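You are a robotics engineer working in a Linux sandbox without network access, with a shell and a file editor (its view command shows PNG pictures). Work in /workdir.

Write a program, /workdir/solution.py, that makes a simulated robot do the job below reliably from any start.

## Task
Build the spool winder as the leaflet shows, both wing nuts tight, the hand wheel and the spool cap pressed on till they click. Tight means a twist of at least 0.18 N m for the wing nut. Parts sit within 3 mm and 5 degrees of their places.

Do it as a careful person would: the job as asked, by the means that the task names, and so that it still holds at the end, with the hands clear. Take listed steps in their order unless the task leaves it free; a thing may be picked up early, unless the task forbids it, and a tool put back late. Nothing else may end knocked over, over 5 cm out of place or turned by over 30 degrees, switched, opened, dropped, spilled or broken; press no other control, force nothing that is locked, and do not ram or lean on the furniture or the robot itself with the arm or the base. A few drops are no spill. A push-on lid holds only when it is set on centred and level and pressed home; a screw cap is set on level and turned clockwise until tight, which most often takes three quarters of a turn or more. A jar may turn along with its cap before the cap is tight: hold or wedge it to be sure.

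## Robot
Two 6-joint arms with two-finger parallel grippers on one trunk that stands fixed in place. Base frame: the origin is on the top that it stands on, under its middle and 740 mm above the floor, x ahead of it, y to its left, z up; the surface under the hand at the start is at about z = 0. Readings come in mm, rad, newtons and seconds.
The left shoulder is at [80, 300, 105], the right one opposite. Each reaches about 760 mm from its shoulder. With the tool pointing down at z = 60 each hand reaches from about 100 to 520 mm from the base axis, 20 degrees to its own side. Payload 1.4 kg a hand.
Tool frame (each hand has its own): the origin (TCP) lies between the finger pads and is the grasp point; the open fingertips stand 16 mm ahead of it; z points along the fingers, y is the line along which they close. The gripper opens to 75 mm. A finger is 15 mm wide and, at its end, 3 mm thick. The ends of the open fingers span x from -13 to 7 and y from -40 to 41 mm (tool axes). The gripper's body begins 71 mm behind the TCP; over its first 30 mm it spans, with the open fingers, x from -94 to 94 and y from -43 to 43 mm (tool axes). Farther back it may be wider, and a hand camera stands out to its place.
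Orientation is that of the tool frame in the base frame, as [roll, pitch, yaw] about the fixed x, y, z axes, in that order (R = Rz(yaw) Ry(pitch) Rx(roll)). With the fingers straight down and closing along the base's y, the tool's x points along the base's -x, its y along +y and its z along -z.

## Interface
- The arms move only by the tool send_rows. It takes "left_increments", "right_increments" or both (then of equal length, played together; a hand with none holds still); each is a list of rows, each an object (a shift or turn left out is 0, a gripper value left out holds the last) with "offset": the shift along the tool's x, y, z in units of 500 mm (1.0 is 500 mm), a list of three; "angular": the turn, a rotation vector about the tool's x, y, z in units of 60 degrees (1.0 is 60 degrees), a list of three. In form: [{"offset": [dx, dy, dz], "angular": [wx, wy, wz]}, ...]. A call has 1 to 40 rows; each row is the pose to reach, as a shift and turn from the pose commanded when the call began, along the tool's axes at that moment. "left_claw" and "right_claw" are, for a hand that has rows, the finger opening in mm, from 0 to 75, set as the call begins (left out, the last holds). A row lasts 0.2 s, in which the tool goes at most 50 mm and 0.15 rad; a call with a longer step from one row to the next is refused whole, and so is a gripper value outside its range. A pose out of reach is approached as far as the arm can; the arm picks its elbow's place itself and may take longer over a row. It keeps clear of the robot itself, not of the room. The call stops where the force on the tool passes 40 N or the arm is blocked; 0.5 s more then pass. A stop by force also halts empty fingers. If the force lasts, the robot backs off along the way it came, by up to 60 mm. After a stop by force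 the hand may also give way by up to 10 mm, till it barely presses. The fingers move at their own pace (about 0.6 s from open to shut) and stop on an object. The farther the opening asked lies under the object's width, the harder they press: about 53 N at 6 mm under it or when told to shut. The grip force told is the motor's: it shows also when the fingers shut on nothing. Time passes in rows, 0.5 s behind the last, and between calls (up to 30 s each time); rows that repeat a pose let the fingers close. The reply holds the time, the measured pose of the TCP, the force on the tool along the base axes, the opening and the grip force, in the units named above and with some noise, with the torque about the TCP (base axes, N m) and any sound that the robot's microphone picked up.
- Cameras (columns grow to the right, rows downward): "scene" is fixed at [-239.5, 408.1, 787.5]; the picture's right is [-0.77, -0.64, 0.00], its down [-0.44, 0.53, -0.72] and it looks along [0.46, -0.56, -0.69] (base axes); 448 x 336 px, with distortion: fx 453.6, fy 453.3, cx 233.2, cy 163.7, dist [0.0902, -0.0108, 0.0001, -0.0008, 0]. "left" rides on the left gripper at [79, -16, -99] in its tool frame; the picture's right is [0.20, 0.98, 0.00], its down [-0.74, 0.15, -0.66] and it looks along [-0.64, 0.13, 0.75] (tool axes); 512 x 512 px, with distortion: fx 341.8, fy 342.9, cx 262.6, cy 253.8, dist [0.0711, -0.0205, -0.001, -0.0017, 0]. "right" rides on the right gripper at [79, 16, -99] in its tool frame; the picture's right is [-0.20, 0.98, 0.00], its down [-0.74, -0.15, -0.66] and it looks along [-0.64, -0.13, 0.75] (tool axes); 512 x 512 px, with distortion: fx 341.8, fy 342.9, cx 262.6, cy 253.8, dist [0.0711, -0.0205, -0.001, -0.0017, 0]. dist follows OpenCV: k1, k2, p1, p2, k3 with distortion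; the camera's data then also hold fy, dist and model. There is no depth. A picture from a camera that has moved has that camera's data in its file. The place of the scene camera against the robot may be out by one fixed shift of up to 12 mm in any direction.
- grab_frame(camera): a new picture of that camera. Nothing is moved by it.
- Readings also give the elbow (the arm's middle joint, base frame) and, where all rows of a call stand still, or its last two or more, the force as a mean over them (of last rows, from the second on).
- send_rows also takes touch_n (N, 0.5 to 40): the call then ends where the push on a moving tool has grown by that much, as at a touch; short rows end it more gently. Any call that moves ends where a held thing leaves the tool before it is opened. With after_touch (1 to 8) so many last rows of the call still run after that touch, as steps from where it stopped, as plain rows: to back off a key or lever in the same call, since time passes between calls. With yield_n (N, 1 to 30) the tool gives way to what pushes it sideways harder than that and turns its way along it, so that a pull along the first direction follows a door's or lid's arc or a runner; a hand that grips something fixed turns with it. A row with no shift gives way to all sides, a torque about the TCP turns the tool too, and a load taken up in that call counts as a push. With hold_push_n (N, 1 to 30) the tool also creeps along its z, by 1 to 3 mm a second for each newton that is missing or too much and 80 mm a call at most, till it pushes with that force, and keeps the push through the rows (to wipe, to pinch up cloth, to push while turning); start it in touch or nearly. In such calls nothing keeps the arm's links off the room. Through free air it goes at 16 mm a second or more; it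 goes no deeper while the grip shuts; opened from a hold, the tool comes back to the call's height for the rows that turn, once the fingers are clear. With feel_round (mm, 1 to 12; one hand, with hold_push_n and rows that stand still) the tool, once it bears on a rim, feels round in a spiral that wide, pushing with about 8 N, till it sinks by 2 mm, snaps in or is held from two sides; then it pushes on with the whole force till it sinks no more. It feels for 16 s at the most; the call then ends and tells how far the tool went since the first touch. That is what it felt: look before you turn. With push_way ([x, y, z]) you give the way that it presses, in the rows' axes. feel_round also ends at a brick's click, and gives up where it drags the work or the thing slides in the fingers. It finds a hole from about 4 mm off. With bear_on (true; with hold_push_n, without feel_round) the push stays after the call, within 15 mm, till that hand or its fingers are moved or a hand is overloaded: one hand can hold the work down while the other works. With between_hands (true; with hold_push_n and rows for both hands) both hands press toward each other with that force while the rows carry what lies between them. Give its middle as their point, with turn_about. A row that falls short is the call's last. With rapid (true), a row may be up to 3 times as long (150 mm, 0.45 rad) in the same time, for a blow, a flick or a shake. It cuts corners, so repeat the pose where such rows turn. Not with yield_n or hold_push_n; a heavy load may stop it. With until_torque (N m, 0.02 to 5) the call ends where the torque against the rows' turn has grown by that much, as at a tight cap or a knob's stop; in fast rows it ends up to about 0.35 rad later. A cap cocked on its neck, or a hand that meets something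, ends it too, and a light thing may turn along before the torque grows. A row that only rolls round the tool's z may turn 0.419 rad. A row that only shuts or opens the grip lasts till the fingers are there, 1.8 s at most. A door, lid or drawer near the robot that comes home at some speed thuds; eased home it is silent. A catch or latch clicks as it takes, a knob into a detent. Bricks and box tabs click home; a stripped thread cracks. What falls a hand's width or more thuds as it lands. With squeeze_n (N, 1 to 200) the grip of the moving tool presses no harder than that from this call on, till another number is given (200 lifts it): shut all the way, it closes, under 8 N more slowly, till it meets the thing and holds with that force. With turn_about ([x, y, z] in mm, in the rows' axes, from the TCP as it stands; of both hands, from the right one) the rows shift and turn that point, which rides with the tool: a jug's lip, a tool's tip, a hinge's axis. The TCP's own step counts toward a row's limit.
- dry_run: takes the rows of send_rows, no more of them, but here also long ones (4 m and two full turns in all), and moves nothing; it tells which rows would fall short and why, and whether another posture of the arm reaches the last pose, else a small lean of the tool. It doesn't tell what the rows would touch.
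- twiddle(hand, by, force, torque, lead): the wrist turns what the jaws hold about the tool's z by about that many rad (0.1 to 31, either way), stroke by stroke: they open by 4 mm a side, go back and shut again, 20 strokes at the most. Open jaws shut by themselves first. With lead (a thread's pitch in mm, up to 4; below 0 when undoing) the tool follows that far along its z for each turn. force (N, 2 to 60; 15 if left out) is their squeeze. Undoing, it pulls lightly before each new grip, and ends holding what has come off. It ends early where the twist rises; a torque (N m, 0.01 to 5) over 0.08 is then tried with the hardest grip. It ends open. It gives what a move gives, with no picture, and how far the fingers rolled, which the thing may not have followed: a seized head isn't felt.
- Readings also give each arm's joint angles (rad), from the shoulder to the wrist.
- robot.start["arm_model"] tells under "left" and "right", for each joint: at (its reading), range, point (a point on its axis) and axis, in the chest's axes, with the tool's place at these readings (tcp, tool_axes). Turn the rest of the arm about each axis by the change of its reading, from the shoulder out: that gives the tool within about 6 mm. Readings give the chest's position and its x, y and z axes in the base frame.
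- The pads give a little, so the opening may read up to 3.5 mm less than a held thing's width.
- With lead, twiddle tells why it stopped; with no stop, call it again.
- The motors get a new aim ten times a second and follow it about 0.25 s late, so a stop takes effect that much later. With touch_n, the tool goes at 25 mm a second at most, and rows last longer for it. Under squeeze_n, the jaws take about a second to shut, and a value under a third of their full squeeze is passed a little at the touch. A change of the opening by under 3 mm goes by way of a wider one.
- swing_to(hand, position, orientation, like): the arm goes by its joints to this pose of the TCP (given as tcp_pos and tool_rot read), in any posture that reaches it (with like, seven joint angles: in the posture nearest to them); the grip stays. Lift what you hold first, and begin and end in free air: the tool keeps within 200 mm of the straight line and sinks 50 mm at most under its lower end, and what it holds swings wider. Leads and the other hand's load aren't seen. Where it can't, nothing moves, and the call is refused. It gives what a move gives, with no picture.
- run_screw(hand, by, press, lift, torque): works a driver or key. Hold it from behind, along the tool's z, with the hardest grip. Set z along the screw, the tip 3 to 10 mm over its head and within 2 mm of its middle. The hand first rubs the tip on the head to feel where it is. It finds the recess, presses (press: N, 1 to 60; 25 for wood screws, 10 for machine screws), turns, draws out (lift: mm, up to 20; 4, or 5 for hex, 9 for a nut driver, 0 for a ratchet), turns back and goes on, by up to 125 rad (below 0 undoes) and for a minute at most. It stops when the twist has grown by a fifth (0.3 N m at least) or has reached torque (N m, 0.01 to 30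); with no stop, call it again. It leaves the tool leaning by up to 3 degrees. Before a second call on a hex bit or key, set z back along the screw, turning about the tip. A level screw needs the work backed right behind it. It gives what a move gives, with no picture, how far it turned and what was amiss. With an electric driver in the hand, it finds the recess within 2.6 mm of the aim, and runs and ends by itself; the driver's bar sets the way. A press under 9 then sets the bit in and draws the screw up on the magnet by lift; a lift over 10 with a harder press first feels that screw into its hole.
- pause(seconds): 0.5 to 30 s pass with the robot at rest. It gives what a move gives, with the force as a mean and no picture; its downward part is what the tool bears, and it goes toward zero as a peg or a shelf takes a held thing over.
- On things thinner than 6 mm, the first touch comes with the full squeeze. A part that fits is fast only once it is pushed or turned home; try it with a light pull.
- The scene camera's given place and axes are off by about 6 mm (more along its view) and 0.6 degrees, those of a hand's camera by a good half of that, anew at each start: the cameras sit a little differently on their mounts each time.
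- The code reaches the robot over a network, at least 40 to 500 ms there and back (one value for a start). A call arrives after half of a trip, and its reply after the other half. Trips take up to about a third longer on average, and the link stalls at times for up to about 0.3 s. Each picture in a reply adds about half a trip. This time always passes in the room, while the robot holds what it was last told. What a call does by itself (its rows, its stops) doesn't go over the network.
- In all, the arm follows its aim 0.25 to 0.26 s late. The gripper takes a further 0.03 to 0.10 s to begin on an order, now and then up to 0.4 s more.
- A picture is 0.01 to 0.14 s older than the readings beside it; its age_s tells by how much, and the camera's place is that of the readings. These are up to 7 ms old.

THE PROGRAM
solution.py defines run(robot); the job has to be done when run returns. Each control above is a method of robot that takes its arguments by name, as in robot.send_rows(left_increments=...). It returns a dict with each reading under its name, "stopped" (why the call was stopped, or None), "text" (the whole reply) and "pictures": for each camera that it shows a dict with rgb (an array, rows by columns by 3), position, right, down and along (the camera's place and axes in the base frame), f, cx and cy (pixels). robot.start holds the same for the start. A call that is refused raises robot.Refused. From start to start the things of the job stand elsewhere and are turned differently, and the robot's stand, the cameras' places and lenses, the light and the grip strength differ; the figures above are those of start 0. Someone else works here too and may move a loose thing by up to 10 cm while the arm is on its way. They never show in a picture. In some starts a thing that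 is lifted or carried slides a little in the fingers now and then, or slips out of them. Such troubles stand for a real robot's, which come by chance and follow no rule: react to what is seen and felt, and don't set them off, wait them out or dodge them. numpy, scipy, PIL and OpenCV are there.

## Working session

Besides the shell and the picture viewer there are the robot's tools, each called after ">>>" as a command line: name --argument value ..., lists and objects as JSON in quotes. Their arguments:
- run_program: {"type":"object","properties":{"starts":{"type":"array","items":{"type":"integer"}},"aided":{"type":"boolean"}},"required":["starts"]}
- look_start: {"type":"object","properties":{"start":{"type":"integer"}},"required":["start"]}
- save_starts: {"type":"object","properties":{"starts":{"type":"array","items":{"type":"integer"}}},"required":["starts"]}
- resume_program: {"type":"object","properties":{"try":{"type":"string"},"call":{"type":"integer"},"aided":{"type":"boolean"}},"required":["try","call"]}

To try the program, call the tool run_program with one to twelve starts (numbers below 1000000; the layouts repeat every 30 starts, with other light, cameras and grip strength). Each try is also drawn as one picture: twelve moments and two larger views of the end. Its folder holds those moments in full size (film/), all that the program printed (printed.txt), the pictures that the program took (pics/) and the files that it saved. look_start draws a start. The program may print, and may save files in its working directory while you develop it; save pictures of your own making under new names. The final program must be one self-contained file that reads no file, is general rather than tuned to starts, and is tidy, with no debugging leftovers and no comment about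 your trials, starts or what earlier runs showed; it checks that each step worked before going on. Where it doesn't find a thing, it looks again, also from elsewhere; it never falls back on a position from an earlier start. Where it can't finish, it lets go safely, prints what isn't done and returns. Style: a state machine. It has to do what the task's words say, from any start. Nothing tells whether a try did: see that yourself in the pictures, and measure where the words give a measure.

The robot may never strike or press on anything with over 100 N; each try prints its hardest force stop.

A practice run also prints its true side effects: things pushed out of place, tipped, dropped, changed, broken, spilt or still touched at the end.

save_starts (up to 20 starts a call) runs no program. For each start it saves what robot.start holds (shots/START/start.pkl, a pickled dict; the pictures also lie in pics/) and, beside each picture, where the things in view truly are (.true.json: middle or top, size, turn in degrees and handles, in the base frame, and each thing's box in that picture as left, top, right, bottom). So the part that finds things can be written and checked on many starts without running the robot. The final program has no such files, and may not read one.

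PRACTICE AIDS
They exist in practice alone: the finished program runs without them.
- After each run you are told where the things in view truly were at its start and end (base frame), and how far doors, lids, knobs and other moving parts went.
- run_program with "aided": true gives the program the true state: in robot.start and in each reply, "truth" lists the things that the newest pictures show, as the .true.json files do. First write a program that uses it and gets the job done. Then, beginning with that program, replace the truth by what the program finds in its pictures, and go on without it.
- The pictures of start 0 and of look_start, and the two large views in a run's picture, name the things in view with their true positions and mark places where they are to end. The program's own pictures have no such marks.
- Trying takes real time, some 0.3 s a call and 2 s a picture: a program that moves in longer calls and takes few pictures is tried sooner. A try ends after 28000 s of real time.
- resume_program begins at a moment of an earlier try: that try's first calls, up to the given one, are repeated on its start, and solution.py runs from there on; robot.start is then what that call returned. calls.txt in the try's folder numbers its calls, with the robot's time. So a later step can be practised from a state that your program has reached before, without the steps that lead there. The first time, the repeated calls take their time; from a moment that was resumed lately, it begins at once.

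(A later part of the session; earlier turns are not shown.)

```bash
cd /workdir; cat src/d_finding.py; cat dev/lib.py; cat tmp/d1.py tmp/d2.py tmp/q9.py tmp/i1.py
```

```text
# ---------------------------------------------------------------- finding things

CELL = 2.5
BENCH_AREA = np.array([(20.0, -780.0), (700.0, 520.0)])
# Direction of each paint in log-colour space, its width, and the strength from which it counts.
PAINTS = {"red": (6, 17, 0.36), "orange": (39, 15, 0.34), "yellow": (78, 16, 0.37),
          "green": (140, 30, 0.22), "blue": (-125, 25, 0.27), "purple": (-60, 20, 0.2)}
# Brightness at which a pixel begins to count as each grey, and at which it counts in full.
GREYS = {"white": (0.35, 0.55), "dark": (0.8, 0.55), "steel": (0.12, 0.25)}


@lru_cache(maxsize=40)
def smoothed(view):
    return cv2.GaussianBlur(view.rgb, (0, 0), 1.0)


def tints(view, pixels):
    """Balanced colours at pixel places; channels that are burnt out are made up to between white and wood."""
    raw = sample(smoothed(view), pixels)
    rgb = raw * view.gain
    for channel, ratio in ((1, 1.12), (0, 1.06)):
        rgb[..., channel] = np.maximum(rgb[..., channel], (raw[..., channel] > 250) * ratio * rgb[..., channel + 1])
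    return rgb


def likeness(colour, rgb):
    """How much balanced colours are of the named colour, from 0 to 1."""
    red, green, blue = np.moveaxis(np.log(rgb + 0.02), -1, 0)
    warmth, cast, light = red - blue, 2 * green - red - blue, rgb[..., 1]
    if colour in PAINTS:
        hue, width, strength = PAINTS[colour]
        off_hue = np.abs(wrap(np.arctan2(green - blue, red - green) / DEG - hue, 360))
        return ramp(off_hue, width + 5, width - 3) * ramp(np.hypot(green - blue, red - green) - strength, -0.06, 0.06)
    if colour == "bench":
        return ramp(warmth, 0.13, 0.19) * ramp(warmth, 0.62, 0.52) * ramp(np.abs(cast - 0.08), 0.2, 0.14)
    plain = ramp(np.abs(cast), 0.22, 0.14)
    if colour == "slate":
        return plain * ramp(warmth, 0.0, -0.06) * ramp(warmth, -0.42, -0.32) * ramp(light, 0.9, 0.8)
    return plain * ramp(warmth, 0.21, 0.13) * ramp(warmth, -0.16, -0.08) * ramp(light, *GREYS[colour])


def ground_grid(area):
    return np.stack(np.meshgrid(*(np.arange(low, high, CELL) for low, high in area.T), 0.0, indexing="ij"), -1)[:, :, 0]


def mosaic(views, colour, level, area):
    """Evidence, from -1 to 1, for a colour on a level plane; 0 where nothing was seen."""
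    grid = ground_grid(area).astype(np.float32) + np.float32(level * UP)
    evidence, total = np.zeros((2,) + grid.shape[:2])
    for view in views:
        low, high = ((view.eye[:2] + 250 * view.camera[:2, 2] + [[-330], [330]] - area[0]) / CELL).clip(0).astype(int)
        window = slice(low[0], high[0]), slice(low[1], high[1])
        if grid[window].size:
            pixels = view.project(grid[window])
            seen = view.sees(pixels)
            weight = ((view.eye[2] - level) / norm(grid[window][seen] - view.eye)) ** 4
            if len(weight):
                evidence[window][seen] += weight * (2 * likeness(colour, tints(view, pixels[seen])) - 1)
                total[window][seen] += weight
    return evidence / (total + 0.005)


def footprint_peaks(solid, colour, floor, views, area, count):
    """Frames on a level floor at which a solid fits the mosaic of a colour best."""
    plate = solid.half_x > 50
    evidence = mosaic(views, colour, floor + (solid.top if plate else 0.3 * solid.bottom + 0.7 * solid.top), area)
    half = CELL * np.ceil((np.hypot(solid.half_x, solid.half_y) + 10) / CELL)
    patch = ground_grid(np.array([(-half, -half), (half + 1, half + 1)]))
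    best, best_yaw = np.full(evidence.shape, -np.inf), np.zeros(evidence.shape)
    for yaw in np.arange(0, 180, 3 if plate else 15 if solid.half_x != solid.half_y else 180) * DEG:
        gap = solid.outside(patch @ rz(yaw))
        inside, ring = gap < 0, (gap > 2) & (gap < 10)
        score = cv2.filter2D(np.float32(evidence), -1, np.float32(inside / inside.sum() - ring / ring.sum()),
                             borderType=cv2.BORDER_CONSTANT)
        best_yaw[score > best] = yaw
        best = np.maximum(best, score)
    grid, frames = ground_grid(area) + floor * UP, []
    while len(frames) < count and best.max() > 0.3:
        peak = np.unravel_index(best.argmax(), best.shape)
        frames.append(pose(rz(best_yaw[peak]), grid[peak]))
        best[norm(grid - grid[peak]) < solid.half_x + 10] = 0
    return frames


def probes(body, eye):
    """Points near a body, grouped by what a ray from the eye through them should show."""
    across = np.linalg.svd((body.middle - eye)[None])[2][1:]
    size = 1.15 * np.hypot(body.kind.radius, body.kind.height / 2) + 4
    steps = np.linspace(-size, size, int(np.clip(1.3 * size, 30, 110)))
    points = body.middle + np.array(np.meshgrid(steps, steps)).reshape(2, -1).T @ across
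    beyond = eye + 3 * (points - eye)
    near = body.hides(beyond, eye, 4.0)
    points, beyond = points[near], beyond[near]
    groups = {"around": ~body.hides(beyond, eye, 0.7), "bore": np.zeros(len(points), bool)}
    local, local_eye = apply(inverse(body.frame), points), apply(inverse(body.frame), eye)
    for solid in sorted(body.kind.solids, key=lambda s: (s.bore, s.top)):
        if solid.bore:
            mouth = local_eye + (solid.top - local_eye[2]) / (local[:, 2:] - local_eye[2]) * (local - local_eye)
            name, hit = "bore", solid.outside(mouth) < 0
            hit[hit] = ~body.hides(apply(body.frame, mouth[hit]), eye, -0.3)
        else:
            alone = Body(replace(body.kind, solids=(solid,)), body.frame)
            name, hit = solid.colour or body.kind.colour, alone.hides(beyond, eye, -0.3)
        groups = {key: members & ~hit for key, members in groups.items()}
        groups[name] = groups.get(name, False) | hit
    return {name: points[members][::members.sum() // 200 + 1] for name, members in groups.items() if members.any()}


def resemblance(view, body, shifts):
    """For each shift of a body: how well the picture shows it there (up to 1), and how much of it is in view."""
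    shown = {}
    for name, points in probes(body, view.eye).items():
        pixels = view.project(points + shifts[:, None])
        shown[name] = tints(view, pixels), view.sees(pixels)

    def mean(name, values, unseen=0.5):
        return ((values * shown[name][1]).sum(1) + unseen) / (shown[name][1].sum(1) + 1)

    colour = body.kind.colour
    inside, around = shown[colour][0], shown["around"][0]
    score = mean(colour, likeness(colour, inside)) - mean("around", likeness(colour, around))
    score *= 0.6 + 0.4 * mean("around", likeness("slate" if body.floor else "bench", around))
    if "red" in shown and colour != "red":
        score *= 0.4 + 0.6 * mean("red", likeness("red", shown["red"][0]))
    if "bore" in shown:
        darker = 1 - shown["bore"][0].max(-1) / mean(colour, inside.max(-1))[:, None]
        score *= 0.6 + 0.55 * mean("bore", ramp(darker, 0.0, 0.25))
    return score, shown[colour][1].mean(1)


def shifts_within(reach, step):
    steps = np.arange(-reach, reach + 0.01, step)
    return np.array(list(product(steps, steps, [0.0])))


def best_views(body, views):
    """The few pictures that show a body most fully and from nearest."""
    solid = body.kind.solids[0]
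    rim = apply(body.frame, solid.outline()[0] + solid.top * UP)
    worth = [view.sees(view.project(rim)).mean() ** 3 / norm(view.eye - body.place) for view in views]
    return [views[i] for i in np.argsort(worth)[:-5:-1] if worth[i] > 1e-4]


def settle(body, views, span=2 * np.pi):
    """The frame near a body's own that the colours in its pictures agree on most, and their agreement."""
    kind, views = body.kind, best_views(body, views)
    if kind.solids[0].half_x > kind.solids[0].half_y:
        rounds = [(np.add.outer(np.arange(0, kind.period, np.pi), (-DEG, 0, DEG)).ravel(), 4.5, 1.5, 3),
                  ((-0.4 * DEG, 0, 0.4 * DEG), 1, 1, 4)]
    elif body.lean % 180:
        rounds = [(np.arange(-span / 2, span / 2, 15 * DEG), 2 * round(3 + kind.height / 9), 2, 2),
                  (np.arange(-8, 9, 4) * DEG, 2, 1, 4)]
    elif kind in (NUT, WHEEL):
        rounds = [(np.arange(0, kind.period, 20 * DEG), 6, 2, 2), ((-7 * DEG, 0, 7 * DEG), 2, 1, 4)]
    else:
        rounds = [((0,), 2 * round(3 + kind.height / 9), 2, 2), ((0,), 2, 1, 4)]
    frame, best = body.frame, 0.0
    for turns, reach, step, used in rounds:
        shifts, start, best = shifts_within(reach, step), Body(kind, frame), 0.0
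        for turn in turns:
            turned = start.turned(turn, start.middle)
            total, weights = np.zeros(len(shifts)), 0.02
            for view in views[:used]:
                score, in_view = resemblance(view, turned, shifts)
                weight = (in_view * 200 / norm(view.eye - turned.place)) ** 2
                total, weights = total + weight * score, weights + weight
            if (total / weights).max() > best:
                best, frame = (total / weights).max(), shift(*shifts[(total / weights).argmax()]) @ turned.frame
        if best < 0.15:
            break
    return frame, best


def detect(kind, lean, floor, views, area, count):
    """Things of a kind that rest on a level floor at a lean, as (agreement of colours and edges, body)."""
    footprint, rest = kind.solids[0], lying(kind, lean)
    if 0 < lean <= 100:
        footprint = Solid(kind.height / 2, FALLS[kind].width / 2, 2, 0, 1.5 * rest[2, 3])
    for peak in footprint_peaks(footprint, kind.colour, floor, views, area, count):
        frame, score = settle(Body(kind, peak @ rest), views)
        if score > 0.22:
            body = Body(kind, frame)
            share = np.mean([fit(view, body, (3, 3, 0, 0, 0, 0.05), search=shifts_within(2, 0.5))[1]
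                             for view in best_views(body, views)[:2]])
            yield score * ramp(share, -0.2, 0.85) - 0.03 * (lean > 0), body


def take_stock(views, wanted, known, likely, floors=((0.0, BENCH_AREA),), leans=(0,)):
    """Bodies for a list of kinds, as far as the pictures show them; `likely` adds to the score of a place."""
    hits = [(score + likely(body), body) for kind, lean, (floor, area) in product(dict.fromkeys(wanted), leans, floors)
            for score, body in detect(kind, lean, floor, views, area, 8 * wanted.count(kind) * len(leans))]
    bodies = []
    for score, body in sorted(hits, key=lambda hit: -hit[0]):
        missing = wanted.count(body.kind) > sum(other.kind is body.kind for other in bodies)
        column = body.middle * (1, 1, 0) + np.outer(body.floor + 9 if body.floor else (3, 14), UP)
        room = min(other.distance(column).min() for other in [*known, *bodies])
        trace('      hit', body.kind.name, body.lean, body.middle, round(score, 2), round(room)) if len(wanted) == 1 and score > 0.3 else 0  # DEV
        if missing and score > 0.3 and room > min(8, body.kind.radius - 1):
            bodies.append(body)
    return bodies


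def close_to(middle):
    return lambda body: -0.25 * ramp(norm(body.middle - middle), 400, 800)


def area_round(body, margin):
    return body.place[:2] + np.array([[-1], [1]]) * (body.kind.radius + margin)


def square_turn(view, top):
    """The turn, about a frame at its middle, of the plain top face of the crank's square end."""
    shifts, grid, light = shifts_within(2, 0.25), shifts_within(5.8, 0.4), view.light()
    inside = np.abs(grid).max(1) < 4.3
    face = np.median(sample(light, view.project(apply(top, shifts))), 0)
    alike = np.exp(-(norm(np.log((light + 0.01) / (face + 0.01))) / 0.3) ** 2)

    def match(turn):
        seen = sample(alike, view.project(apply(top, grid @ rz(turn).T + shifts[:, None])))
        return (seen[:, inside].mean(1) - seen[:, ~inside].mean(1)).max()

    return max(np.arange(0, 90, 1.5) * DEG, key=match)


def best_lookouts(cameras, ground, count=4):
    """Indices of the few camera poses that between them show a patch of the bench best."""
    local = np.array([apply(inverse(camera), ground.reshape(-1, 3)) for camera in cameras])
    sight = local[..., :2] / np.maximum(local[..., 2:], 1)
    worth = (np.abs(sight + (0, 0.3)) < (0.65, 0.4)).all(2) / norm(local)
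    chosen = []
    for _ in range(count):
        chosen.append(worth.sum(1).argmax())
        worth[:, worth[chosen[-1]] > 0] *= 0.3
        worth[chosen[-1]] = 0
    return sorted(set(chosen))


def axles_in(holder, views):
    """The axles of a full holder, whose one empty hole, dark against its rim, tells which way round it lies."""
    def shade(x):
        rings = apply(holder.frame @ shift(x, 0, 14), np.multiply.outer((0.6, 2.4), AXLE.solids[0].outline()[0]))
        shades = [np.divide(*np.median(sample(smoothed(view), view.project(rings))[..., 1] + 1.0, 1))
                  for view in views if view.sees(view.project(rings)).all()]
        return np.median(shades) if shades else 0.55

    if shade(SPARE_HOLE_X) > shade(-SPARE_HOLE_X):
        holder.frame = holder.frame @ pose(rz(np.pi))
    return [Body(AXLE, holder.frame @ shift(x, 0, 4)) for x in HOLDER_X]


import os,glob,pickle,time,sys
os.environ.setdefault('OPENBLAS_NUM_THREADS','1')
for _f in sorted(glob.glob('/workdir/src/*.py')): exec(compile(open(_f).read(),_f,'exec'))
np.set_printoptions(precision=2,suppress=True,linewidth=190)
def pics(d): return [l for l in pickle.load(open(f'/workdir/runs/{d}/log.pkl','rb')) if l['kind']=='pic']
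def toview(l): return View(l['pic'],l['hand'],read_joints(l['r'],l['hand']),l['r'][l['hand']+'_gripper_width'])
def tile(ims,n):
    ims=list(ims);ims+= [np.zeros_like(ims[0])]*(-len(ims)%n)
    return np.vstack([np.hstack(ims[i:i+n]) for i in range(0,len(ims),n)])
def save(im,n='a'): cv2.imwrite(f'/workdir/tmp/{n}.png',im[...,::-1] if im.ndim==3 else im)
def truth(L):
    th={}
    for l in L:
        for t in l.get('truth') or []: th[(t['name'],tuple(t.get('centre',t.get('top'))))]=t
    return list(th.values())
def crop(v,centre,r,n=256,pts=(),text=None,flip=False):
    c=v.project(np.array(centre,float)) if len(centre)==3 else np.array(centre,float);k=n/2/r
    im=cv2.warpAffine(np.clip(v.colours()*230,0,255).astype('u1'),np.array([[1/k,0,c[0]-r],[0,1/k,c[1]-r]]),(n,n),flags=cv2.INTER_CUBIC|cv2.WARP_INVERSE_MAP)
    for P,col in zip(pts,[(0,255,0),(255,0,255),(0,255,255),(255,0,0)]):
        for u in (P-c+r)*k:
            if np.abs(u).max()<3000: cv2.circle(im,tuple(np.round(u*8).astype(int)),6,col,-1,cv2.LINE_AA,3)
    if flip: im=np.ascontiguousarray(im[::-1,::-1])
    if text: cv2.putText(im,text,(2,12),0,.42,(0,0,0),3,cv2.LINE_AA);cv2.putText(im,text,(2,12),0,.42,(255,255,255),1,cv2.LINE_AA)
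    return im
def load(st): return pickle.load(open(f'/workdir/tmp/S{st}.pkl','rb'))
TN={'winder base':BASE,'axle holder':HOLDER,'steel axle':AXLE,'crank gear':CRANK,'small idler gear':SMALL_IDLER,'large idler gear':LARGE_IDLER,'spindle gear':SPINDLE,'winder pillar':PILLAR,'winder bridge':BRIDGE,'wing nut':NUT,'spool collar':COLLAR,'hand wheel':WHEEL,'empty sample spool':SPOOL,'spool cap':CAP,'guide post':POST,'guide roller':ROLLER}
def tbodies(T,A=np.eye(4)): return [Body(TN[t['name']],A@upright(*t['centre'][:2],t['foot_top_z'][0],t['yaw']*DEG)) for t in T if t['name'] in TN]
def overlay(v,b,n=256,others=(),text=None,r=None,more=()):
    pts=[]
    for bb in (b,*more):
        P,_=bb.edges(v.eye);pts.append(v.project(P[visible(v,P,bb,[o for o in others if o is not bb])]))
    c=apply(b.frame,b.kind.height/2*UP)
    return crop(v,c,r or max(b.kind.radius,b.kind.height/2.4)*1.35*342/norm(v.eye-c),n,pts,text)
def kept(run):
    o=[]
    for f in sorted(glob.glob(f'/workdir/runs/{run}/k/*.pkl')):
        v,tag,step,B,n,*tr=pickle.load(open(f,'rb'));v.truth=tr[0] if tr else [];v.rgb=cv2.imdecode(v.rgb,-1);v.clear=cv2.imdecode(v.clear,-1)
        for b in B: b.kind=next((k for k in TN.values() if k.name==b.kind.name and k is not BASE),b.kind)
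        o.append((v,tag,step,B,n))
    return o
def trace(*a): pass
def keep(*a): pass
def keep_survey(*a): pass
def surveyed(run):
    V,M=pickle.load(open(f'/workdir/runs/{run}/survey.pkl','rb'))
    for v in V: v.rgb=cv2.imdecode(v.rgb,-1);v.clear=cv2.imdecode(v.clear,-1)
    return V,M
import sys;sys.path.insert(0,'/workdir/dev')
from lib import *
import harness
def drops():
    o=[]
    for f in sorted(glob.glob('/workdir/runs/022_*/drops.pkl')):
        for name,p0,V,B in pickle.load(open(f,'rb')):
            B=pickle.loads(B);k=harness.KINDS[name]
            for b in B: b.kind=harness.fixkind(b.kind)
            T=[t for v,tr in V for t in tr if TN.get(t['name']) is k and all(norm(b.place[:2]-t['centre'][:2])>8 for b in B if b.kind.name in(name,'litter'))]
            for v,_ in V: v.rgb=cv2.imdecode(v.rgb,-1);v.clear=cv2.imdecode(v.clear,-1)
            o.append((f.split('start')[1].split('/')[0],k,p0,[v for v,_ in V],B,min(T,key=lambda t:norm(t['centre']-p0)) if T else None))
    return o
if __name__=='__main__':
    D=drops();ims=[]
    for k in dict.fromkeys(d[1] for d in D):
        print(k.name,*[(f"t{t['tilt']} z{t['foot_top_z'][0]:.0f} d{norm((t['centre']-p0)[:2]):.0f};" if t else '?;') for s,kk,p0,V,B,t in D if kk is k])
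    for s,k,p0,V,B,t in sorted(D,key=lambda d:d[1].name):
        if t and t['tilt']>5 and (k in(NUT,WHEEL,SMALL_IDLER,CAP) or not 88<t['tilt']<102):
            vs=sorted([v for v in V if v.sees(v.project(np.array([t['centre']])))[0]],key=lambda v:norm(v.eye-t['centre']))
            ims+=[crop(v,t['centre'],(25 if k is NUT else 45)*342/norm(v.eye-t['centre']),170,text=f"{s} {k.name[-6:]} {t['tilt']}",flip=True) for v in vs[:2]]
    save(tile(ims,8))
import sys;sys.path.insert(0,'/workdir/tmp')
from d1 import *
D=drops();ims=[];i=int(sys.argv[1])
for k in list(dict.fromkeys(d[1] for d in D))[i::2]:
    o=''
    for s,kk,p0,V,B,t in D:
        if kk is not k or not t: continue
        t0=time.process_time();c=np.array(t['centre'])
        F=take_stock(V,[k],B+ROBOT_PARTS,p0,p0[:2]+[[-140],[140]],(0,*FALLS[k].rests))
        if F: f=F[0];sc=settle(f,V,.5)[1];o+=f" {t['tilt']}>{f.lean} e{norm((f.middle-c)[:2]):.0f} {sc:.2f};"
        else: o+=f" {t['tilt']}>NONE(z{c[2]:.0f});"
        if t['tilt']>5 or not F or f.lean:
            vs=sorted([v for v in V if v.sees(v.project(c[None]))[0]],key=lambda v:norm(v.eye-c))
            for v in vs[:1]:
                P=f.edges(v.eye)[0] if F else np.zeros((1,3))
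                ims+=[crop(v,c,max(k.radius,k.height/2)*1.5*342/norm(v.eye-c),150,text=f"{s} {t['tilt']}>{f.lean if F else None}",flip=True,pts=[v.project(P[visible(v,P,f,[])])] if F else [])]
    print(k.name,'%.1fs'%(time.process_time()-t0),o,flush=True)
save(tile(ims,10),f'b{i}')
import sys;sys.path.insert(0,'dev')
from harness import *
import lib
lib.trace=print
def builder(f):
    name,n,d=pickle.load(open(glob.glob(f)[0],'rb'))
    b=Builder.__new__(Builder);b.arms=[Arm.__new__(Arm) for _ in 'lr'];restore(b,d);return b
if __name__=='__main__':
  for run,cp,n0,n1 in (('027_start13','*recover_c173*',173,199),('027_start3','*recover_c314*',314,337)):
    b=builder(f'runs/{run}/cp_{cp}');room=b.room;lost=b.part;room.put(lost,lost.frame)
    K=kept(run);V=[k[0] for k in K if n0<k[4]<=n1];print(len(V),[k[4] for k in K if n0<k[4]<=n1+20])
    t=time.time()
    F=take_stock(V,[lost.kind],room.others(lost)+ROBOT_PARTS,room.whereabouts(lost,b.base),[(0.,area_round(lost,130)),(PLATE,area_round(b.base,0))],leans_of(lost.kind))
    print(time.time()-t,[(f.middle,f.lean) for f in F])
    if F:
        for flip in (0,1):
            room.put(lost,F[0].turned(np.pi*flip,F[0].middle).frame);P=Planner(room,b.arms,lost)
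            t=time.time();print(P.direct(lost.frame,b.ways_to_seat()).cost,P.detour(b.ways_to_seat()).cost,time.time()-t)
import sys; sys.path.insert(0,'dev')
from lib import *
import harness
class FA(Arm):
    def __init__(s,h,m): s.hand=h;s.model=m;s.q=m.joints(around(h,*PARKED))
def say(m): return f'{m.arm.hand[0]}{np.degrees(np.arcsin(-m.grasp[2,0])):.0f}/{m.cost:.1f}'
def trav(room,m):
    a=m.arm
    try:
        T=m.part.frame@m.grasp;room.route(a,shift(*m.hold.above(m.part.kind,T))@T,m.hold.wide);a.q=a.joints(shift(z=16)@T);g=squared(m.grasp);room.route(a,m.way[0]@g,m.hold.width,apply(inverse(g),m.part.kind.skin));a.q=a.joints(m.way[0]@g);room.route(a,around(a.hand,*PARKED),m.hold.loose);return ''
    except Setback as e: return f'[{e}]'
def plan(room,M,thr=4):
    B=room.bodies;arms=[FA(h,M[h]) for h in M];base=next(b for b in B if b.kind is BASE);O=''
    for s in LEAFLET:
        ways=[[base.frame@f for f in s.way(w)] for w in s.turns or np.random.rand()*1.57+np.array((0,1.57,3.14,4.71))];P=[Planner(room,arms,b) for b in B if b.kind is s.kind];o=f' {s.kind.name.split()[-1][:3]}:'
        if not P: O+=o+'MISSING';continue
        m=cheapest(p.direct(p.part.frame,ways) for p in P)
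        if not m.arm:
            m=cheapest(p.detour(ways) for p in P)
            if m.arm: o+='F'+say(m)+trav(room,m)+f'{m.way[-1][:2,3]}>';m.part.frame=m.way[-1];m=Planner(room,arms,m.part).direct(m.part.frame,ways)
        if m.arm: o+=say(m)+trav(room,m)
        else: o+=f'NONE{P[0].part.place[:2].round()}'
        p=m.part or P[0].part;B.remove(p);c=m.cost
        if s.kind is NUT: w=Planner(room,sorted(arms,key=lambda a:a is not m.arm),p).winding(base.frame@s.frame(0));o+='W'+(say(w) if w.arm else 'NONE');c=max(c,w.cost-2)
        if c>thr or '[' in o: O+=o
        base.kind=joined(base.kind,s.kind,s.frame(0))
    return O
def draw(room):
    im=cv2.applyColorMap((np.sqrt(room.heights[...,1]/270)*255).astype('u1'),cv2.COLORMAP_TURBO)[...,::-1].copy();im[room.open_bench]=(70,60,40)
    for b in room.bodies+ROBOT_PARTS: cv2.polylines(im,[((apply(b.frame,b.kind.solids[0].outline()[0])[:,:2]-BENCH_AREA[0])/CELL)[:,::-1].astype('i4')],True,(255,255,255))
    return im[::-1,::-1]
if __name__=='__main__':
  ims=[]
  for st in map(int,sys.argv[1:]):
    V,M,T=load(st)
    B=[Body(harness.KINDS[n],f) for n,f in pickle.load(open(f'tmp/B{st}.pkl','rb'))];B+=axles_in(next(b for b in B if b.kind is HOLDER),V)
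    room=Room(V,B);t2=time.process_time()
    pickle.dump(room,open(f'tmp/R{st}.pkl','wb'));ims.append(draw(room));o=plan(room,M)
    print(st,'%.0fs'%(time.process_time()-t2),o,flush=True)
  save(tile(ims,3),'a'+sys.argv[1])
```

```bash
cd /workdir; cat src/c_shapes.py
```

```text
# ---------------------------------------------------------------- the parts


@dataclass(frozen=True)
class Solid:
    """An upright prism over a rounded rectangle; a bore is only its mouth, at `top`."""
    half_x: float
    half_y: float
    corner: float
    bottom: float
    top: float
    x: float = 0.0
    y: float = 0.0
    chamfer: float = 0.0
    colour: str = ""
    bore: bool = False
    crisp: bool = True

    def outside(self, points):
        """Distance of points from the outline, seen from above; negative inside."""
        gap = np.abs(points[..., :2] - (self.x, self.y)) - (self.half_x - self.corner, self.half_y - self.corner)
        dx, dy = gap[..., 0], gap[..., 1]
        return np.hypot(np.maximum(dx, 0), np.maximum(dy, 0)) + np.minimum(np.maximum(dx, dy), 0) - self.corner

    def distance(self, points):
        return np.maximum(self.outside(points), np.maximum(points[..., 2] - self.top, self.bottom - points[..., 2]))

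    @lru_cache(maxsize=None)
    def outline(self):
        """Points round the outline at z = 0, and their outward normals."""
        points, normals = [], []
        inner = np.array([self.half_x - self.corner, self.half_y - self.corner, 0])
        count = int(np.clip(1.3 * self.corner, 5, 16)) if self.corner > 1.5 else 0
        corners = [inner * signs for signs in ((1, 1, 0), (-1, 1, 0), (-1, -1, 0), (1, -1, 0), (1, 1, 0))]
        for quarter in range(4):
            for i in range(count):
                normals.append(rz((quarter + (i + 0.5) / count) * np.pi / 2)[:, 0])
                points.append(corners[quarter] + self.corner * normals[-1])
            side = corners[quarter + 1] - corners[quarter]
            steps = int(2.5 * np.sqrt(norm(side)))
            for i in range(steps):
                normals.append(rz((quarter + 1) * np.pi / 2)[:, 0])
                points.append(corners[quarter] + self.corner * normals[-1] + side * (i + 0.5) / steps)
        return np.array(points) + (self.x, self.y, 0), np.array(normals)


def disc(radius, bottom, top, **more):
    return Solid(radius, radius, radius, bottom, top, **more)


def bore(radius, level, x=0.0, y=0.0):
    return disc(radius, level, level, x=x, y=y, bore=True)


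@dataclass(frozen=True, eq=False)
class Kind:
    name: str
    colour: str
    solids: tuple
    period: float = 0.0     # turn after which it looks the same; 0 if it is round
    teeth: int = 0

    @cached_property
    def height(self):
        return max(solid.top for solid in self.solids)

    @cached_property
    def radius(self):
        return max(norm(solid.outline()[0]).max() for solid in self.solids)

    @cached_property
    def skin(self):
        """Points round the lower and upper rims of its solids."""
        return np.vstack([solid.outline()[0][::3] + level * UP
                          for solid in self.solids if not solid.bore for level in (solid.bottom, solid.top)])


PLATE, ROW = 14.0, 18.0
AXLE_X, STUD_X, POST_Y = (-56.0, -16.0, 18.0, 52.0), (-100.0, 100.0), -38.0
HOLDER_X, SPARE_HOLE_X = (-31.0, 1.0, 33.0, 65.0), -65.0

BASE = Kind("base", "slate", (
    Solid(114.8, 53.8, 6, 0, PLATE), bore(5.05, PLATE, 0, POST_Y), *(bore(4.05, PLATE, x, ROW) for x in AXLE_X),
    *(disc(2.8, PLATE, 44.8, x=x, y=ROW, chamfer=0.9, colour="steel") for x in STUD_X)), period=2 * np.pi)
LETTERING = Solid(34, 3.5, 0, PLATE, PLATE, -65, -40.5)
HOLDER = Kind("axle holder", "white", (
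    Solid(82.9, 15.9, 4, 0, 14), bore(5.45, 14, SPARE_HOLE_X), *(bore(4.5, 14, x) for x in HOLDER_X)), period=np.pi)
AXLE = Kind("axle", "steel", (disc(3.95, 0, 34, chamfer=1),))
CRANK = Kind("crank gear", "red", (
    disc(27.5, 0, 10, crisp=False), disc(6.9, 10, 25), Solid(4.6, 4.6, 0, 25, 36, chamfer=0.4)),
    period=np.pi / 2, teeth=26)
SMALL_IDLER = Kind("small idler", "yellow", (
    disc(15.5, 0, 10, crisp=False), disc(8.1, 10.2, 14.7, chamfer=0.4), bore(4.3, 14.7), bore(4.3, 0)), teeth=14)
LARGE_IDLER = Kind("large idler", "green", (
    disc(21.5, 0, 10, crisp=False), disc(8.1, 10.2, 14.7, chamfer=0.4), bore(4.3, 14.7), bore(4.3, 0)), teeth=20)
SPINDLE = Kind("spindle gear", "blue", (
    disc(15.5, 0, 10, crisp=False), disc(6.9, 10, 58.8, chamfer=1), disc(4, 58.8, 66.7, chamfer=1)), teeth=14)
PILLAR = Kind("pillar", "white", (disc(8, 0, 15.5, chamfer=0.4), bore(3.3, 15.5)))
BRIDGE = Kind("bridge", "white", (
    Solid(110.7, 12.85, 4, 0, 7.9), *(bore(3.35, 7.9, x) for x in STUD_X),
    *(bore(r, 7.9, x) for r, x in zip((7.6, 4.6, 4.6, 7.6), AXLE_X)),
    Solid(3, 9, 0, 7, 7.91, x=-79, colour="red", crisp=False)), period=2 * np.pi)
NUT = Kind("wing nut", "steel", (
    disc(6.9, 0, 7, chamfer=1.3), bore(3.35, 7), bore(3.35, 0),
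    *(Solid(half, 1.6, 0, low, high, x=side * x, crisp=False) for side in (-1, 1)
      for half, low, high, x in ((2, 3, 7, 9), (3, 7, 11, 10.6), (2.4, 11, 15.5, 12.9)))), period=np.pi)
COLLAR = Kind("collar", "orange", (disc(18, 0, 7.5, chamfer=0.4), bore(7.55, 7.5)))
WHEEL = Kind("hand wheel", "dark", (
    disc(28.1, 11.5, 18.8, chamfer=0.6), disc(12, 0, 11.5, crisp=False),
    disc(6.25, 18.8, 41, x=19, chamfer=1, colour="red"),
    *(bore(5.5, 18.8, 18 * np.cos(a), 18 * np.sin(a)) for a in np.arange(1, 6) * np.pi / 3)), period=2 * np.pi)
SPOOL = Kind("spool", "purple", (
    disc(28.9, 24.2, 25.8, chamfer=0.3), disc(28.9, 0, 1.6), disc(15, 1.6, 24.2, crisp=False), bore(7.6, 25.8)))
CAP = Kind("spool cap", "blue", (disc(12.8, 0, 13, chamfer=1.1), bore(4.3, 0)))
POST = Kind("guide post", "green", (
    disc(7.9, 9.8, 47, chamfer=0.4), disc(4.7, 0, 9.8), disc(2.95, 47, 64, chamfer=0.8, colour="steel")))
ROLLER = Kind("guide roller", "yellow", (disc(11, 0, 13.5, chamfer=0.4), bore(3.3, 13.5)))


@dataclass(frozen=True)
class Fall:
    """How a part may lie after a fall, and its width at the level where the fingers then take it.

    `rests` gives, for each lean in degrees, a lean at which it can be let go to come to rest more upright.
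    """
    rests: dict
    width: float
    level: float
    roll: float = 0.0


FALLS = {AXLE: Fall({90: 0}, 8, 25), CRANK: Fall({131: 50}, 55, 5), SPINDLE: Fall({100: 15}, 14, 27),
         SMALL_IDLER: Fall({90: 20, 180: 92}, 31, 5), LARGE_IDLER: Fall({90: 20, 180: 91}, 43, 5),
         PILLAR: Fall({90: 12}, 16, 8), NUT: Fall({90: 8, 123: 37}, 30, 13, np.pi / 2), COLLAR: Fall({90: 20}, 36, 4),
         WHEEL: Fall({152: 58}, 56, 15, np.pi), SPOOL: Fall({90: 20}, 58, 22), CAP: Fall({90: 15, 180: 93}, 26, 7),
         POST: Fall({90: 0}, 16, 30), ROLLER: Fall({90: 15}, 22, 7)}


def leans_of(kind):
    """The leans, in degrees, at which a thing can rest on the bench."""
    return (0, *FALLS[kind].rests) if kind in FALLS else (0,)


@lru_cache(maxsize=None)
def lying(kind, lean):
    """The frame of a part that leans towards x by so many degrees and touches the bench, its middle over the origin."""
    if not lean:
        return np.eye(4)
    axes = ry(lean * DEG) @ rz(FALLS[kind].roll)
    return pose(axes, (-kind.height / 2 * axes[0, 2], 0, -(kind.skin @ axes[2]).min()))


@dataclass(eq=False)
class Body:
    """A thing in the room; its frame has the origin under its middle and z up its axis."""
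    kind: Kind
    frame: np.ndarray

    @property
    def place(self):
        return self.frame[:3, 3]

    @property
    def middle(self):
        return apply(self.frame, self.kind.height / 2 * UP)

    @property
    def lean(self):
        return min(leans_of(self.kind), key=lambda lean: abs(np.cos(lean * DEG) - self.frame[2, 2]))

    @property
    def floor(self):
        """The level of what it rests on: the bench or the plate of the base."""
        return PLATE * (apply(self.frame, self.kind.skin)[:, 2].min() > PLATE / 2)

    def turned(self, turn, pivot):
        return Body(self.kind, pose(rz(turn), pivot) @ shift(*-pivot) @ self.frame)

    def distance(self, points):
        local = apply(inverse(self.frame), points)
        return np.min([solid.distance(local) for solid in self.kind.solids if not solid.bore], 0)

    def hides(self, points, eye, margin):
        """Which points are behind this body, grown by the margin."""
        inward = inverse(self.frame)
        points, eye = apply(inward, points), apply(inward, eye)
        hidden = np.zeros(len(points), bool)
        rise = eye[2] - points[:, 2] + 1e-9
        for solid in self.kind.solids:
            if not solid.bore:
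                enter = np.clip((solid.bottom - margin - points[:, 2]) / rise, 0, 1)
                leave = np.clip((solid.top + margin - solid.chamfer * (margin < 0) - points[:, 2]) / rise, 0, 1)
                way = eye[:2] - points[:, :2]
                nearest = (((solid.x, solid.y) - points[:, :2]) * way).sum(1) / ((way * way).sum(1) + 1e-9)
                nearest = np.clip(nearest, np.minimum(enter, leave), np.maximum(enter, leave))
                crossing = points[:, :2] + np.array([enter, nearest, leave])[..., None] * way
                hidden |= (enter != leave) & (solid.outside(crossing).min(0) < margin)
        return hidden

    def edges(self, eye):
        """Points and directions of the edges that face the eye."""
        eye = apply(inverse(self.frame), eye)
        points, tangents = [], []
        for solid in self.kind.solids:
            if not solid.crisp:
                continue
            rim, normals = solid.outline()
            along = np.cross(UP, normals)
            facing = ((eye - rim) * normals).sum(1)
            inset = np.where(facing > 0, 1, facing + eye[2] - solid.top < 0)[:, None] * solid.chamfer
            points.append(rim - inset * normals + (solid.top - solid.chamfer + inset) * UP)
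            tangents.append(along)
            if solid.bore:
                continue
            front = facing * (solid.top - solid.bottom) > 1.2 * norm(eye - rim)
            points.append(rim[front] + solid.bottom * UP)
            tangents.append(along[front])
            towards = (eye - (solid.x, solid.y, 0)) * (1, 1, 0)
            if solid.corner == solid.half_x and norm(towards) > 1.5 * solid.corner:
                count = int(0.7 * (solid.top - solid.bottom) * norm(towards) / norm(eye))
                levels = np.linspace(solid.bottom, solid.top - solid.chamfer, count + 2)[1:-1, None] * UP
                for angle in np.arccos(solid.corner / norm(towards)) * np.array([1, -1]):
                    points.append((solid.x, solid.y, 0) + solid.corner * rz(angle) @ unit(towards) + levels)
                    tangents.append(np.tile(np.sign(angle) * UP, (count, 1)))
        return apply(self.frame, np.vstack(points)), np.vstack(tangents) @ self.frame[:3, :3].T


def visible(view, points, body, others):
    seen = view.sees(view.project(points)) & ~body.hides(points, view.eye, -0.3)
    sight = unit(body.place - view.eye)
    for other in others:
        size = body.kind.radius + body.kind.height + other.kind.radius + other.kind.height
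        if norm(np.cross(other.place - view.eye, sight)) < size:
            seen &= ~other.hides(points, view.eye, 1.0) | (other.distance(points) < 1.0)
    return seen


def fit(view, body, spread, others=(), axes=np.eye(3), search=np.zeros((1, 3))):
    """Moves a body's frame onto its edges in a picture; also gives the share of edges that were found.

    It first takes the best of the shifts in `search`; `spread` tells how far it may then
    shift along, and turn about, each of the given axes.
    """
    image = view.light()
    middle = apply(body.frame, min(body.kind.height / 2, 15) * UP)
    about = pose(axes, middle)
    stiffness = np.maximum(spread, 1e-6) ** -2.0
    start, change, moved, share = np.zeros(6), np.zeros(6), body, 0.0
    for reach in (0, 3, 2, 2):
        points, tangents = moved.edges(view.eye)
        seen = visible(view, points, moved, others)
        if seen.sum() < 8:
            return body.frame, 0.0
        points = points[seen]
        pixels, normals = edge_normals(view, points, tangents[seen])
        push = ((view.project(points + 0.01 * np.eye(3)[:, None]) - pixels) * normals).sum(2).T / 0.01
        slopes = np.hstack([push @ axes, np.cross(points - middle, push) @ axes])
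        if reach:
            offset, contrast = find_edges(image, pixels, normals, reach)
            trust = ramp(contrast, 0, 0.2) ** 2 / (1 + (2 * offset / reach) ** 2) ** 2
            change += np.linalg.solve((slopes.T * trust) @ slopes + np.diag(stiffness),
                                      slopes.T @ (trust * offset) - stiffness * change)
            share = np.mean((np.abs(offset) < 1.0) & (contrast > 0.08))
        else:
            offsets = search @ slopes[:, :3].T
            far = np.ceil(np.abs(offsets).max()) + 1
            profiles = np.tanh(edge_profiles(image, pixels, normals, far) / 0.4)
            support = profiles[np.arange(len(points)), np.round(2 * (offsets + far) + 1).astype(int)].mean(1)
            start[:3] = search[np.argmax(support * (1 - 0.01 * norm(search)))]
        moved = Body(body.kind, about @ twist(start + change) @ inverse(about) @ body.frame)
    return moved.frame, share


def fit_held(view, body, resting, odds):
    """Like fit, for a body in the fingers; it is taken to have swung there if that is better by `odds`."""
    axes, steps = rz(yaw_of(view.tool @ pose(rz(np.pi / 2))) - np.pi / 2), np.arange(-5, 5.1, 0.5)[:, None]
    spread = np.array([1, 0.4, 0.1 if resting else 0.4, 0.003, 0.006, 0.05 * (body.kind in (BRIDGE, WHEEL))])
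    pads, search = pose(axes, apply(view.tool, 10 * UP)), steps * (1, 0, 0)
    still = fit(view, body, spread, axes=axes, search=search)
    spread[4] = 0.04
    if not resting:
        spread[[0, 2]], search = (0.3, 2), steps[steps[:, 0] <= 1] * UP
    swung = max((fit(view, Body(body.kind, pads @ pose(ry(angle)) @ inverse(pads) @ body.frame), spread,
                     axes=axes, search=search) for angle in np.array([0, -5, 5, -10, 10, -15, 15]) * DEG),
                key=lambda result: result[1])
    return swung if swung[1] > still[1] + odds else still


def track(view, body, pivot, others):
    """Like fit, for a large flat body that may also have slid a little or turned about a pivot."""
    spread = (2, 2, 0.4, 0.001, 0.001, 0.01)
    best = fit(view, body, spread, others, search=shifts_within(3, 0.5))
    for turn in sorted(np.arange(-12, 12.1, 1.5) * DEG, key=abs):
        if best[1] < 0.6:
            turned = body.turned(turn, pivot)
            turned.frame, _ = fit(view, turned, spread, others, search=shifts_within(10, 1))
            best = max(best, fit(view, turned, spread, others), key=lambda result: result[1])
    return best


def joined(whole, kind, seat):
    """The kind that results when a part is added at a seat; what can turn is taken as a blurred disc."""
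    solids = []
    for solid in kind.solids:
        if solid.bore and not solid.top:
            continue
        if kind is not BRIDGE and not solid.corner:
            solid = disc(norm(solid.outline()[0]).max(), solid.bottom, solid.top, crisp=False)
        x, y, z = apply(seat, (solid.x, solid.y, 0))
        solids.append(replace(solid, x=x, y=y, bottom=solid.bottom + z, top=solid.top + z,
                              colour=solid.colour or kind.colour))
    return replace(whole, solids=whole.solids + tuple(solids))
```

```bash
cd /workdir; grep -n "tighten\|straddle\|regrip\|   base" runs/033_start55/out.txt | tail -50 | cut -c1-220; ls tmp/B*.pkl tmp/S*.pkl | tr '\n' ' '; df -h /workdir | tail -1
```

```text
359: 517  1104 regrip seen 5.95 reckoned 5.74 [-0.02 -1.5  -1.77]
361: 523  1120    base [-0.63  0.69 -0.31] yaw -0.20 z -0.25 0.82
364: 523  1120 regrip seen 6.11 reckoned 5.63 [-1.43  0.78 -0.48]
366: 528  1138    base [ 0.47 -0.18 -0.02] yaw -0.07 z -0.27 0.81
369: 528  1138 regrip seen 5.54 reckoned 5.13 [-0.5  -0.45 -0.44]
371: 533  1157    base [-0.31 -0.4   0.04] yaw -0.19 z -0.26 0.81
374: 533  1157 regrip seen 5.11 reckoned 4.63 [-0.62 -0.77 -1.85]
376: 539  1178    base [-0.42  0.57 -0.1 ] yaw 0.03 z -0.37 0.83
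379: 539  1178 regrip seen 4.65 reckoned 4.13 [-0.68  1.33 -1.22]
381: 545  1199    base [-0.32 -0.97  0.13] yaw -0.24 z -0.30 0.8
384: 545  1199 regrip seen 4.12 reckoned 3.63 [-1.72 -0.28 -1.05]
386: 551  1220    base [-1.05  0.94  0.12] yaw -0.08 z -0.14 0.8
389: 551  1220 regrip seen 3.57 reckoned 3.13 [ 0.65  0.61 -1.61]
391: 557  1241    base [-0.    0.15 -0.22] yaw -0.12 z -0.35 0.8
394: 557  1241 regrip seen 3.12 reckoned 2.63 [-0.55 -1.26 -1.13]
396: 562  1259    base [-1.17 -0.41 -0.04] yaw -0.35 z -0.39 0.8
399: 562  1259 regrip seen 2.64 reckoned 2.13 [-0.99  1.17 -1.14]
401: 568  1280    base [-0.47  0.28  0.11] yaw -0.14 z -0.30 0.81
404: 568  1280 regrip seen 2.08 reckoned 1.63 [-1.38  1.48 -0.68]
406: 574  1301    base [-0.38 -0.66  0.01] yaw -0.25 z -0.30 0.79
409: 574  1301 regrip seen 1.50 reckoned 1.13 [-0.96 -1.65 -1.25]
411: 580  1323    base [0.07 0.29 0.04] yaw 0.03 z -0.23 0.8
414: 580  1323 regrip seen 1.02 reckoned 0.63 [-0.67  0.33 -0.83]
416: 598  1350    tighten to -1980 level 0.13 [-0.01 -0.02 -0.02 -0.02 -0.01 -0.01  0.   -0.01  0.   -0.06 -0.04 -0.04 -0.07 -0.04  0.  ]
417: 602  1361    base [-0.48 -0.2   0.04] yaw -0.17 z -0.18 0.79
420: 602  1361 regrip seen 0.53 reckoned 0.13 [-0.2  -0.85 -1.5 ]
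421: 624  1392    tighten to -2160 level 0.00 [-0.03  0.01  0.    0.02  0.07 -0.02  0.    0.    0.03  0.    0.03  0.06  0.06 -0.04  0.    0.    0.    0.04  0.03  0.04]
422: 628  1404    base [-1.3   0.05  0.08] yaw -0.28 z -0.13 0.81
425: 628  1404 regrip seen 0.40 reckoned 0.00 [-0.6   1.54 -0.76]
426: 656  1443    tighten to -2340 level 0.00 [0.05 0.06 0.03 0.05 0.07 0.08 0.04 0.06 0.09 0.15 0.08 0.18 0.11 0.1  0.14 0.1  0.14 0.23 0.09 0.14 0.17 0.26 0.05 0.14 0.18]
427: 660  1455    base [-1.61 -0.06 -0.05] yaw -0.41 z -0.23 0.81
430: 660  1455 regrip seen 0.35 reckoned 0.00 [-1.31  0.32 -1.86]
431: 677  1478    tighten to -2401 level 0.00 [0.23 0.14 0.24 0.38 0.21 0.21 0.2  0.17 0.13 0.21 0.27 0.28 0.29 0.41]
432: 681  1484    base [ 3.01 -2.14  0.39] yaw -10.64 z 0.16 0.14
436: 710  1560    base [-0.74 -1.5  -0.48] yaw -0.26 z -0.54 0.83
445: 719  1580    base [-0.22  1.34 -0.09] yaw 0.00 z -0.09 0.94
446: 721  1584    base [ 0.51 -1.12  0.03] yaw -0.26 z -0.07 0.91
448: 723  1588    base [-0.18  0.13  0.12] yaw 0.01 z 0.04 0.92
450: 725  1592    base [-0.07  1.01 -0.1 ] yaw 0.24 z -0.07 0.9
452: 727  1596    base [-0.11 -0.65 -0.14] yaw -0.10 z -0.22 0.91
460: 737  1615    base [-0.05  0.75  0.29] yaw 0.06 z 0.05 0.82
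464: 741  1622    base [-0.05 -0.2   0.25] yaw -0.13 z 0.22 0.8
471: 750  1644    base [-0.02 -0.24 -0.25] yaw -0.04 z -0.03 0.93
472: 752  1648    base [ 0.37 -0.14  0.13] yaw -0.01 z 0.09 0.96
474: 754  1652    base [ 0.15 -0.35 -0.05] yaw -0.09 z 0.04 0.96
480: 761  1665    base [-0.67  0.5   0.67] yaw 0.19 z 0.68 0.8
488: 770  1686    base [ 0.47 -0.14 -0.07] yaw 0.07 z -0.09 0.92
489: 772  1690    base [-0.04  0.02 -0.32] yaw -0.02 z -0.44 0.84
491: 774  1694    base [ 0.1  -0.68  0.21] yaw -0.07 z -0.24 0.84
498: 783  1711    base [0.35 0.96 0.04] yaw 0.12 z -0.19 0.73
tmp/B0.pkl tmp/B1.pkl tmp/B10.pkl tmp/B11.pkl tmp/B12.pkl tmp/B13.pkl tmp/B14.pkl tmp/B16.pkl tmp/B18.pkl tmp/B19.pkl tmp/B2.pkl tmp/B20.pkl tmp/B21.pkl tmp/B22.pkl tmp/B23.pkl tmp/B26.pkl tmp/B28.pkl tmp/B3.pkl tmp/B4.pkl tmp/B5.pkl tmp/B6.pkl tmp/B7.pkl tmp/B8.pkl tmp/B9.pkl tmp/S0.pkl tmp/S1.pkl tmp/S10.pkl tmp/S11.pkl tmp/S12.pkl tmp/S13.pkl tmp/S14.pkl tmp/S16.pkl tmp/S18.pkl tmp/S19.pkl tmp/S2.pkl tmp/S20.pkl tmp/S21.pkl tmp/S22.pkl tmp/S23.pkl tmp/S26.pkl tmp/S28.pkl tmp/S3.pkl tmp/S4.pkl tmp/S5.pkl tmp/S6.pkl tmp/S7.pkl tmp/S8.pkl tmp/S9.pkl /dev/vda        252G   15G   67G  18% /
```

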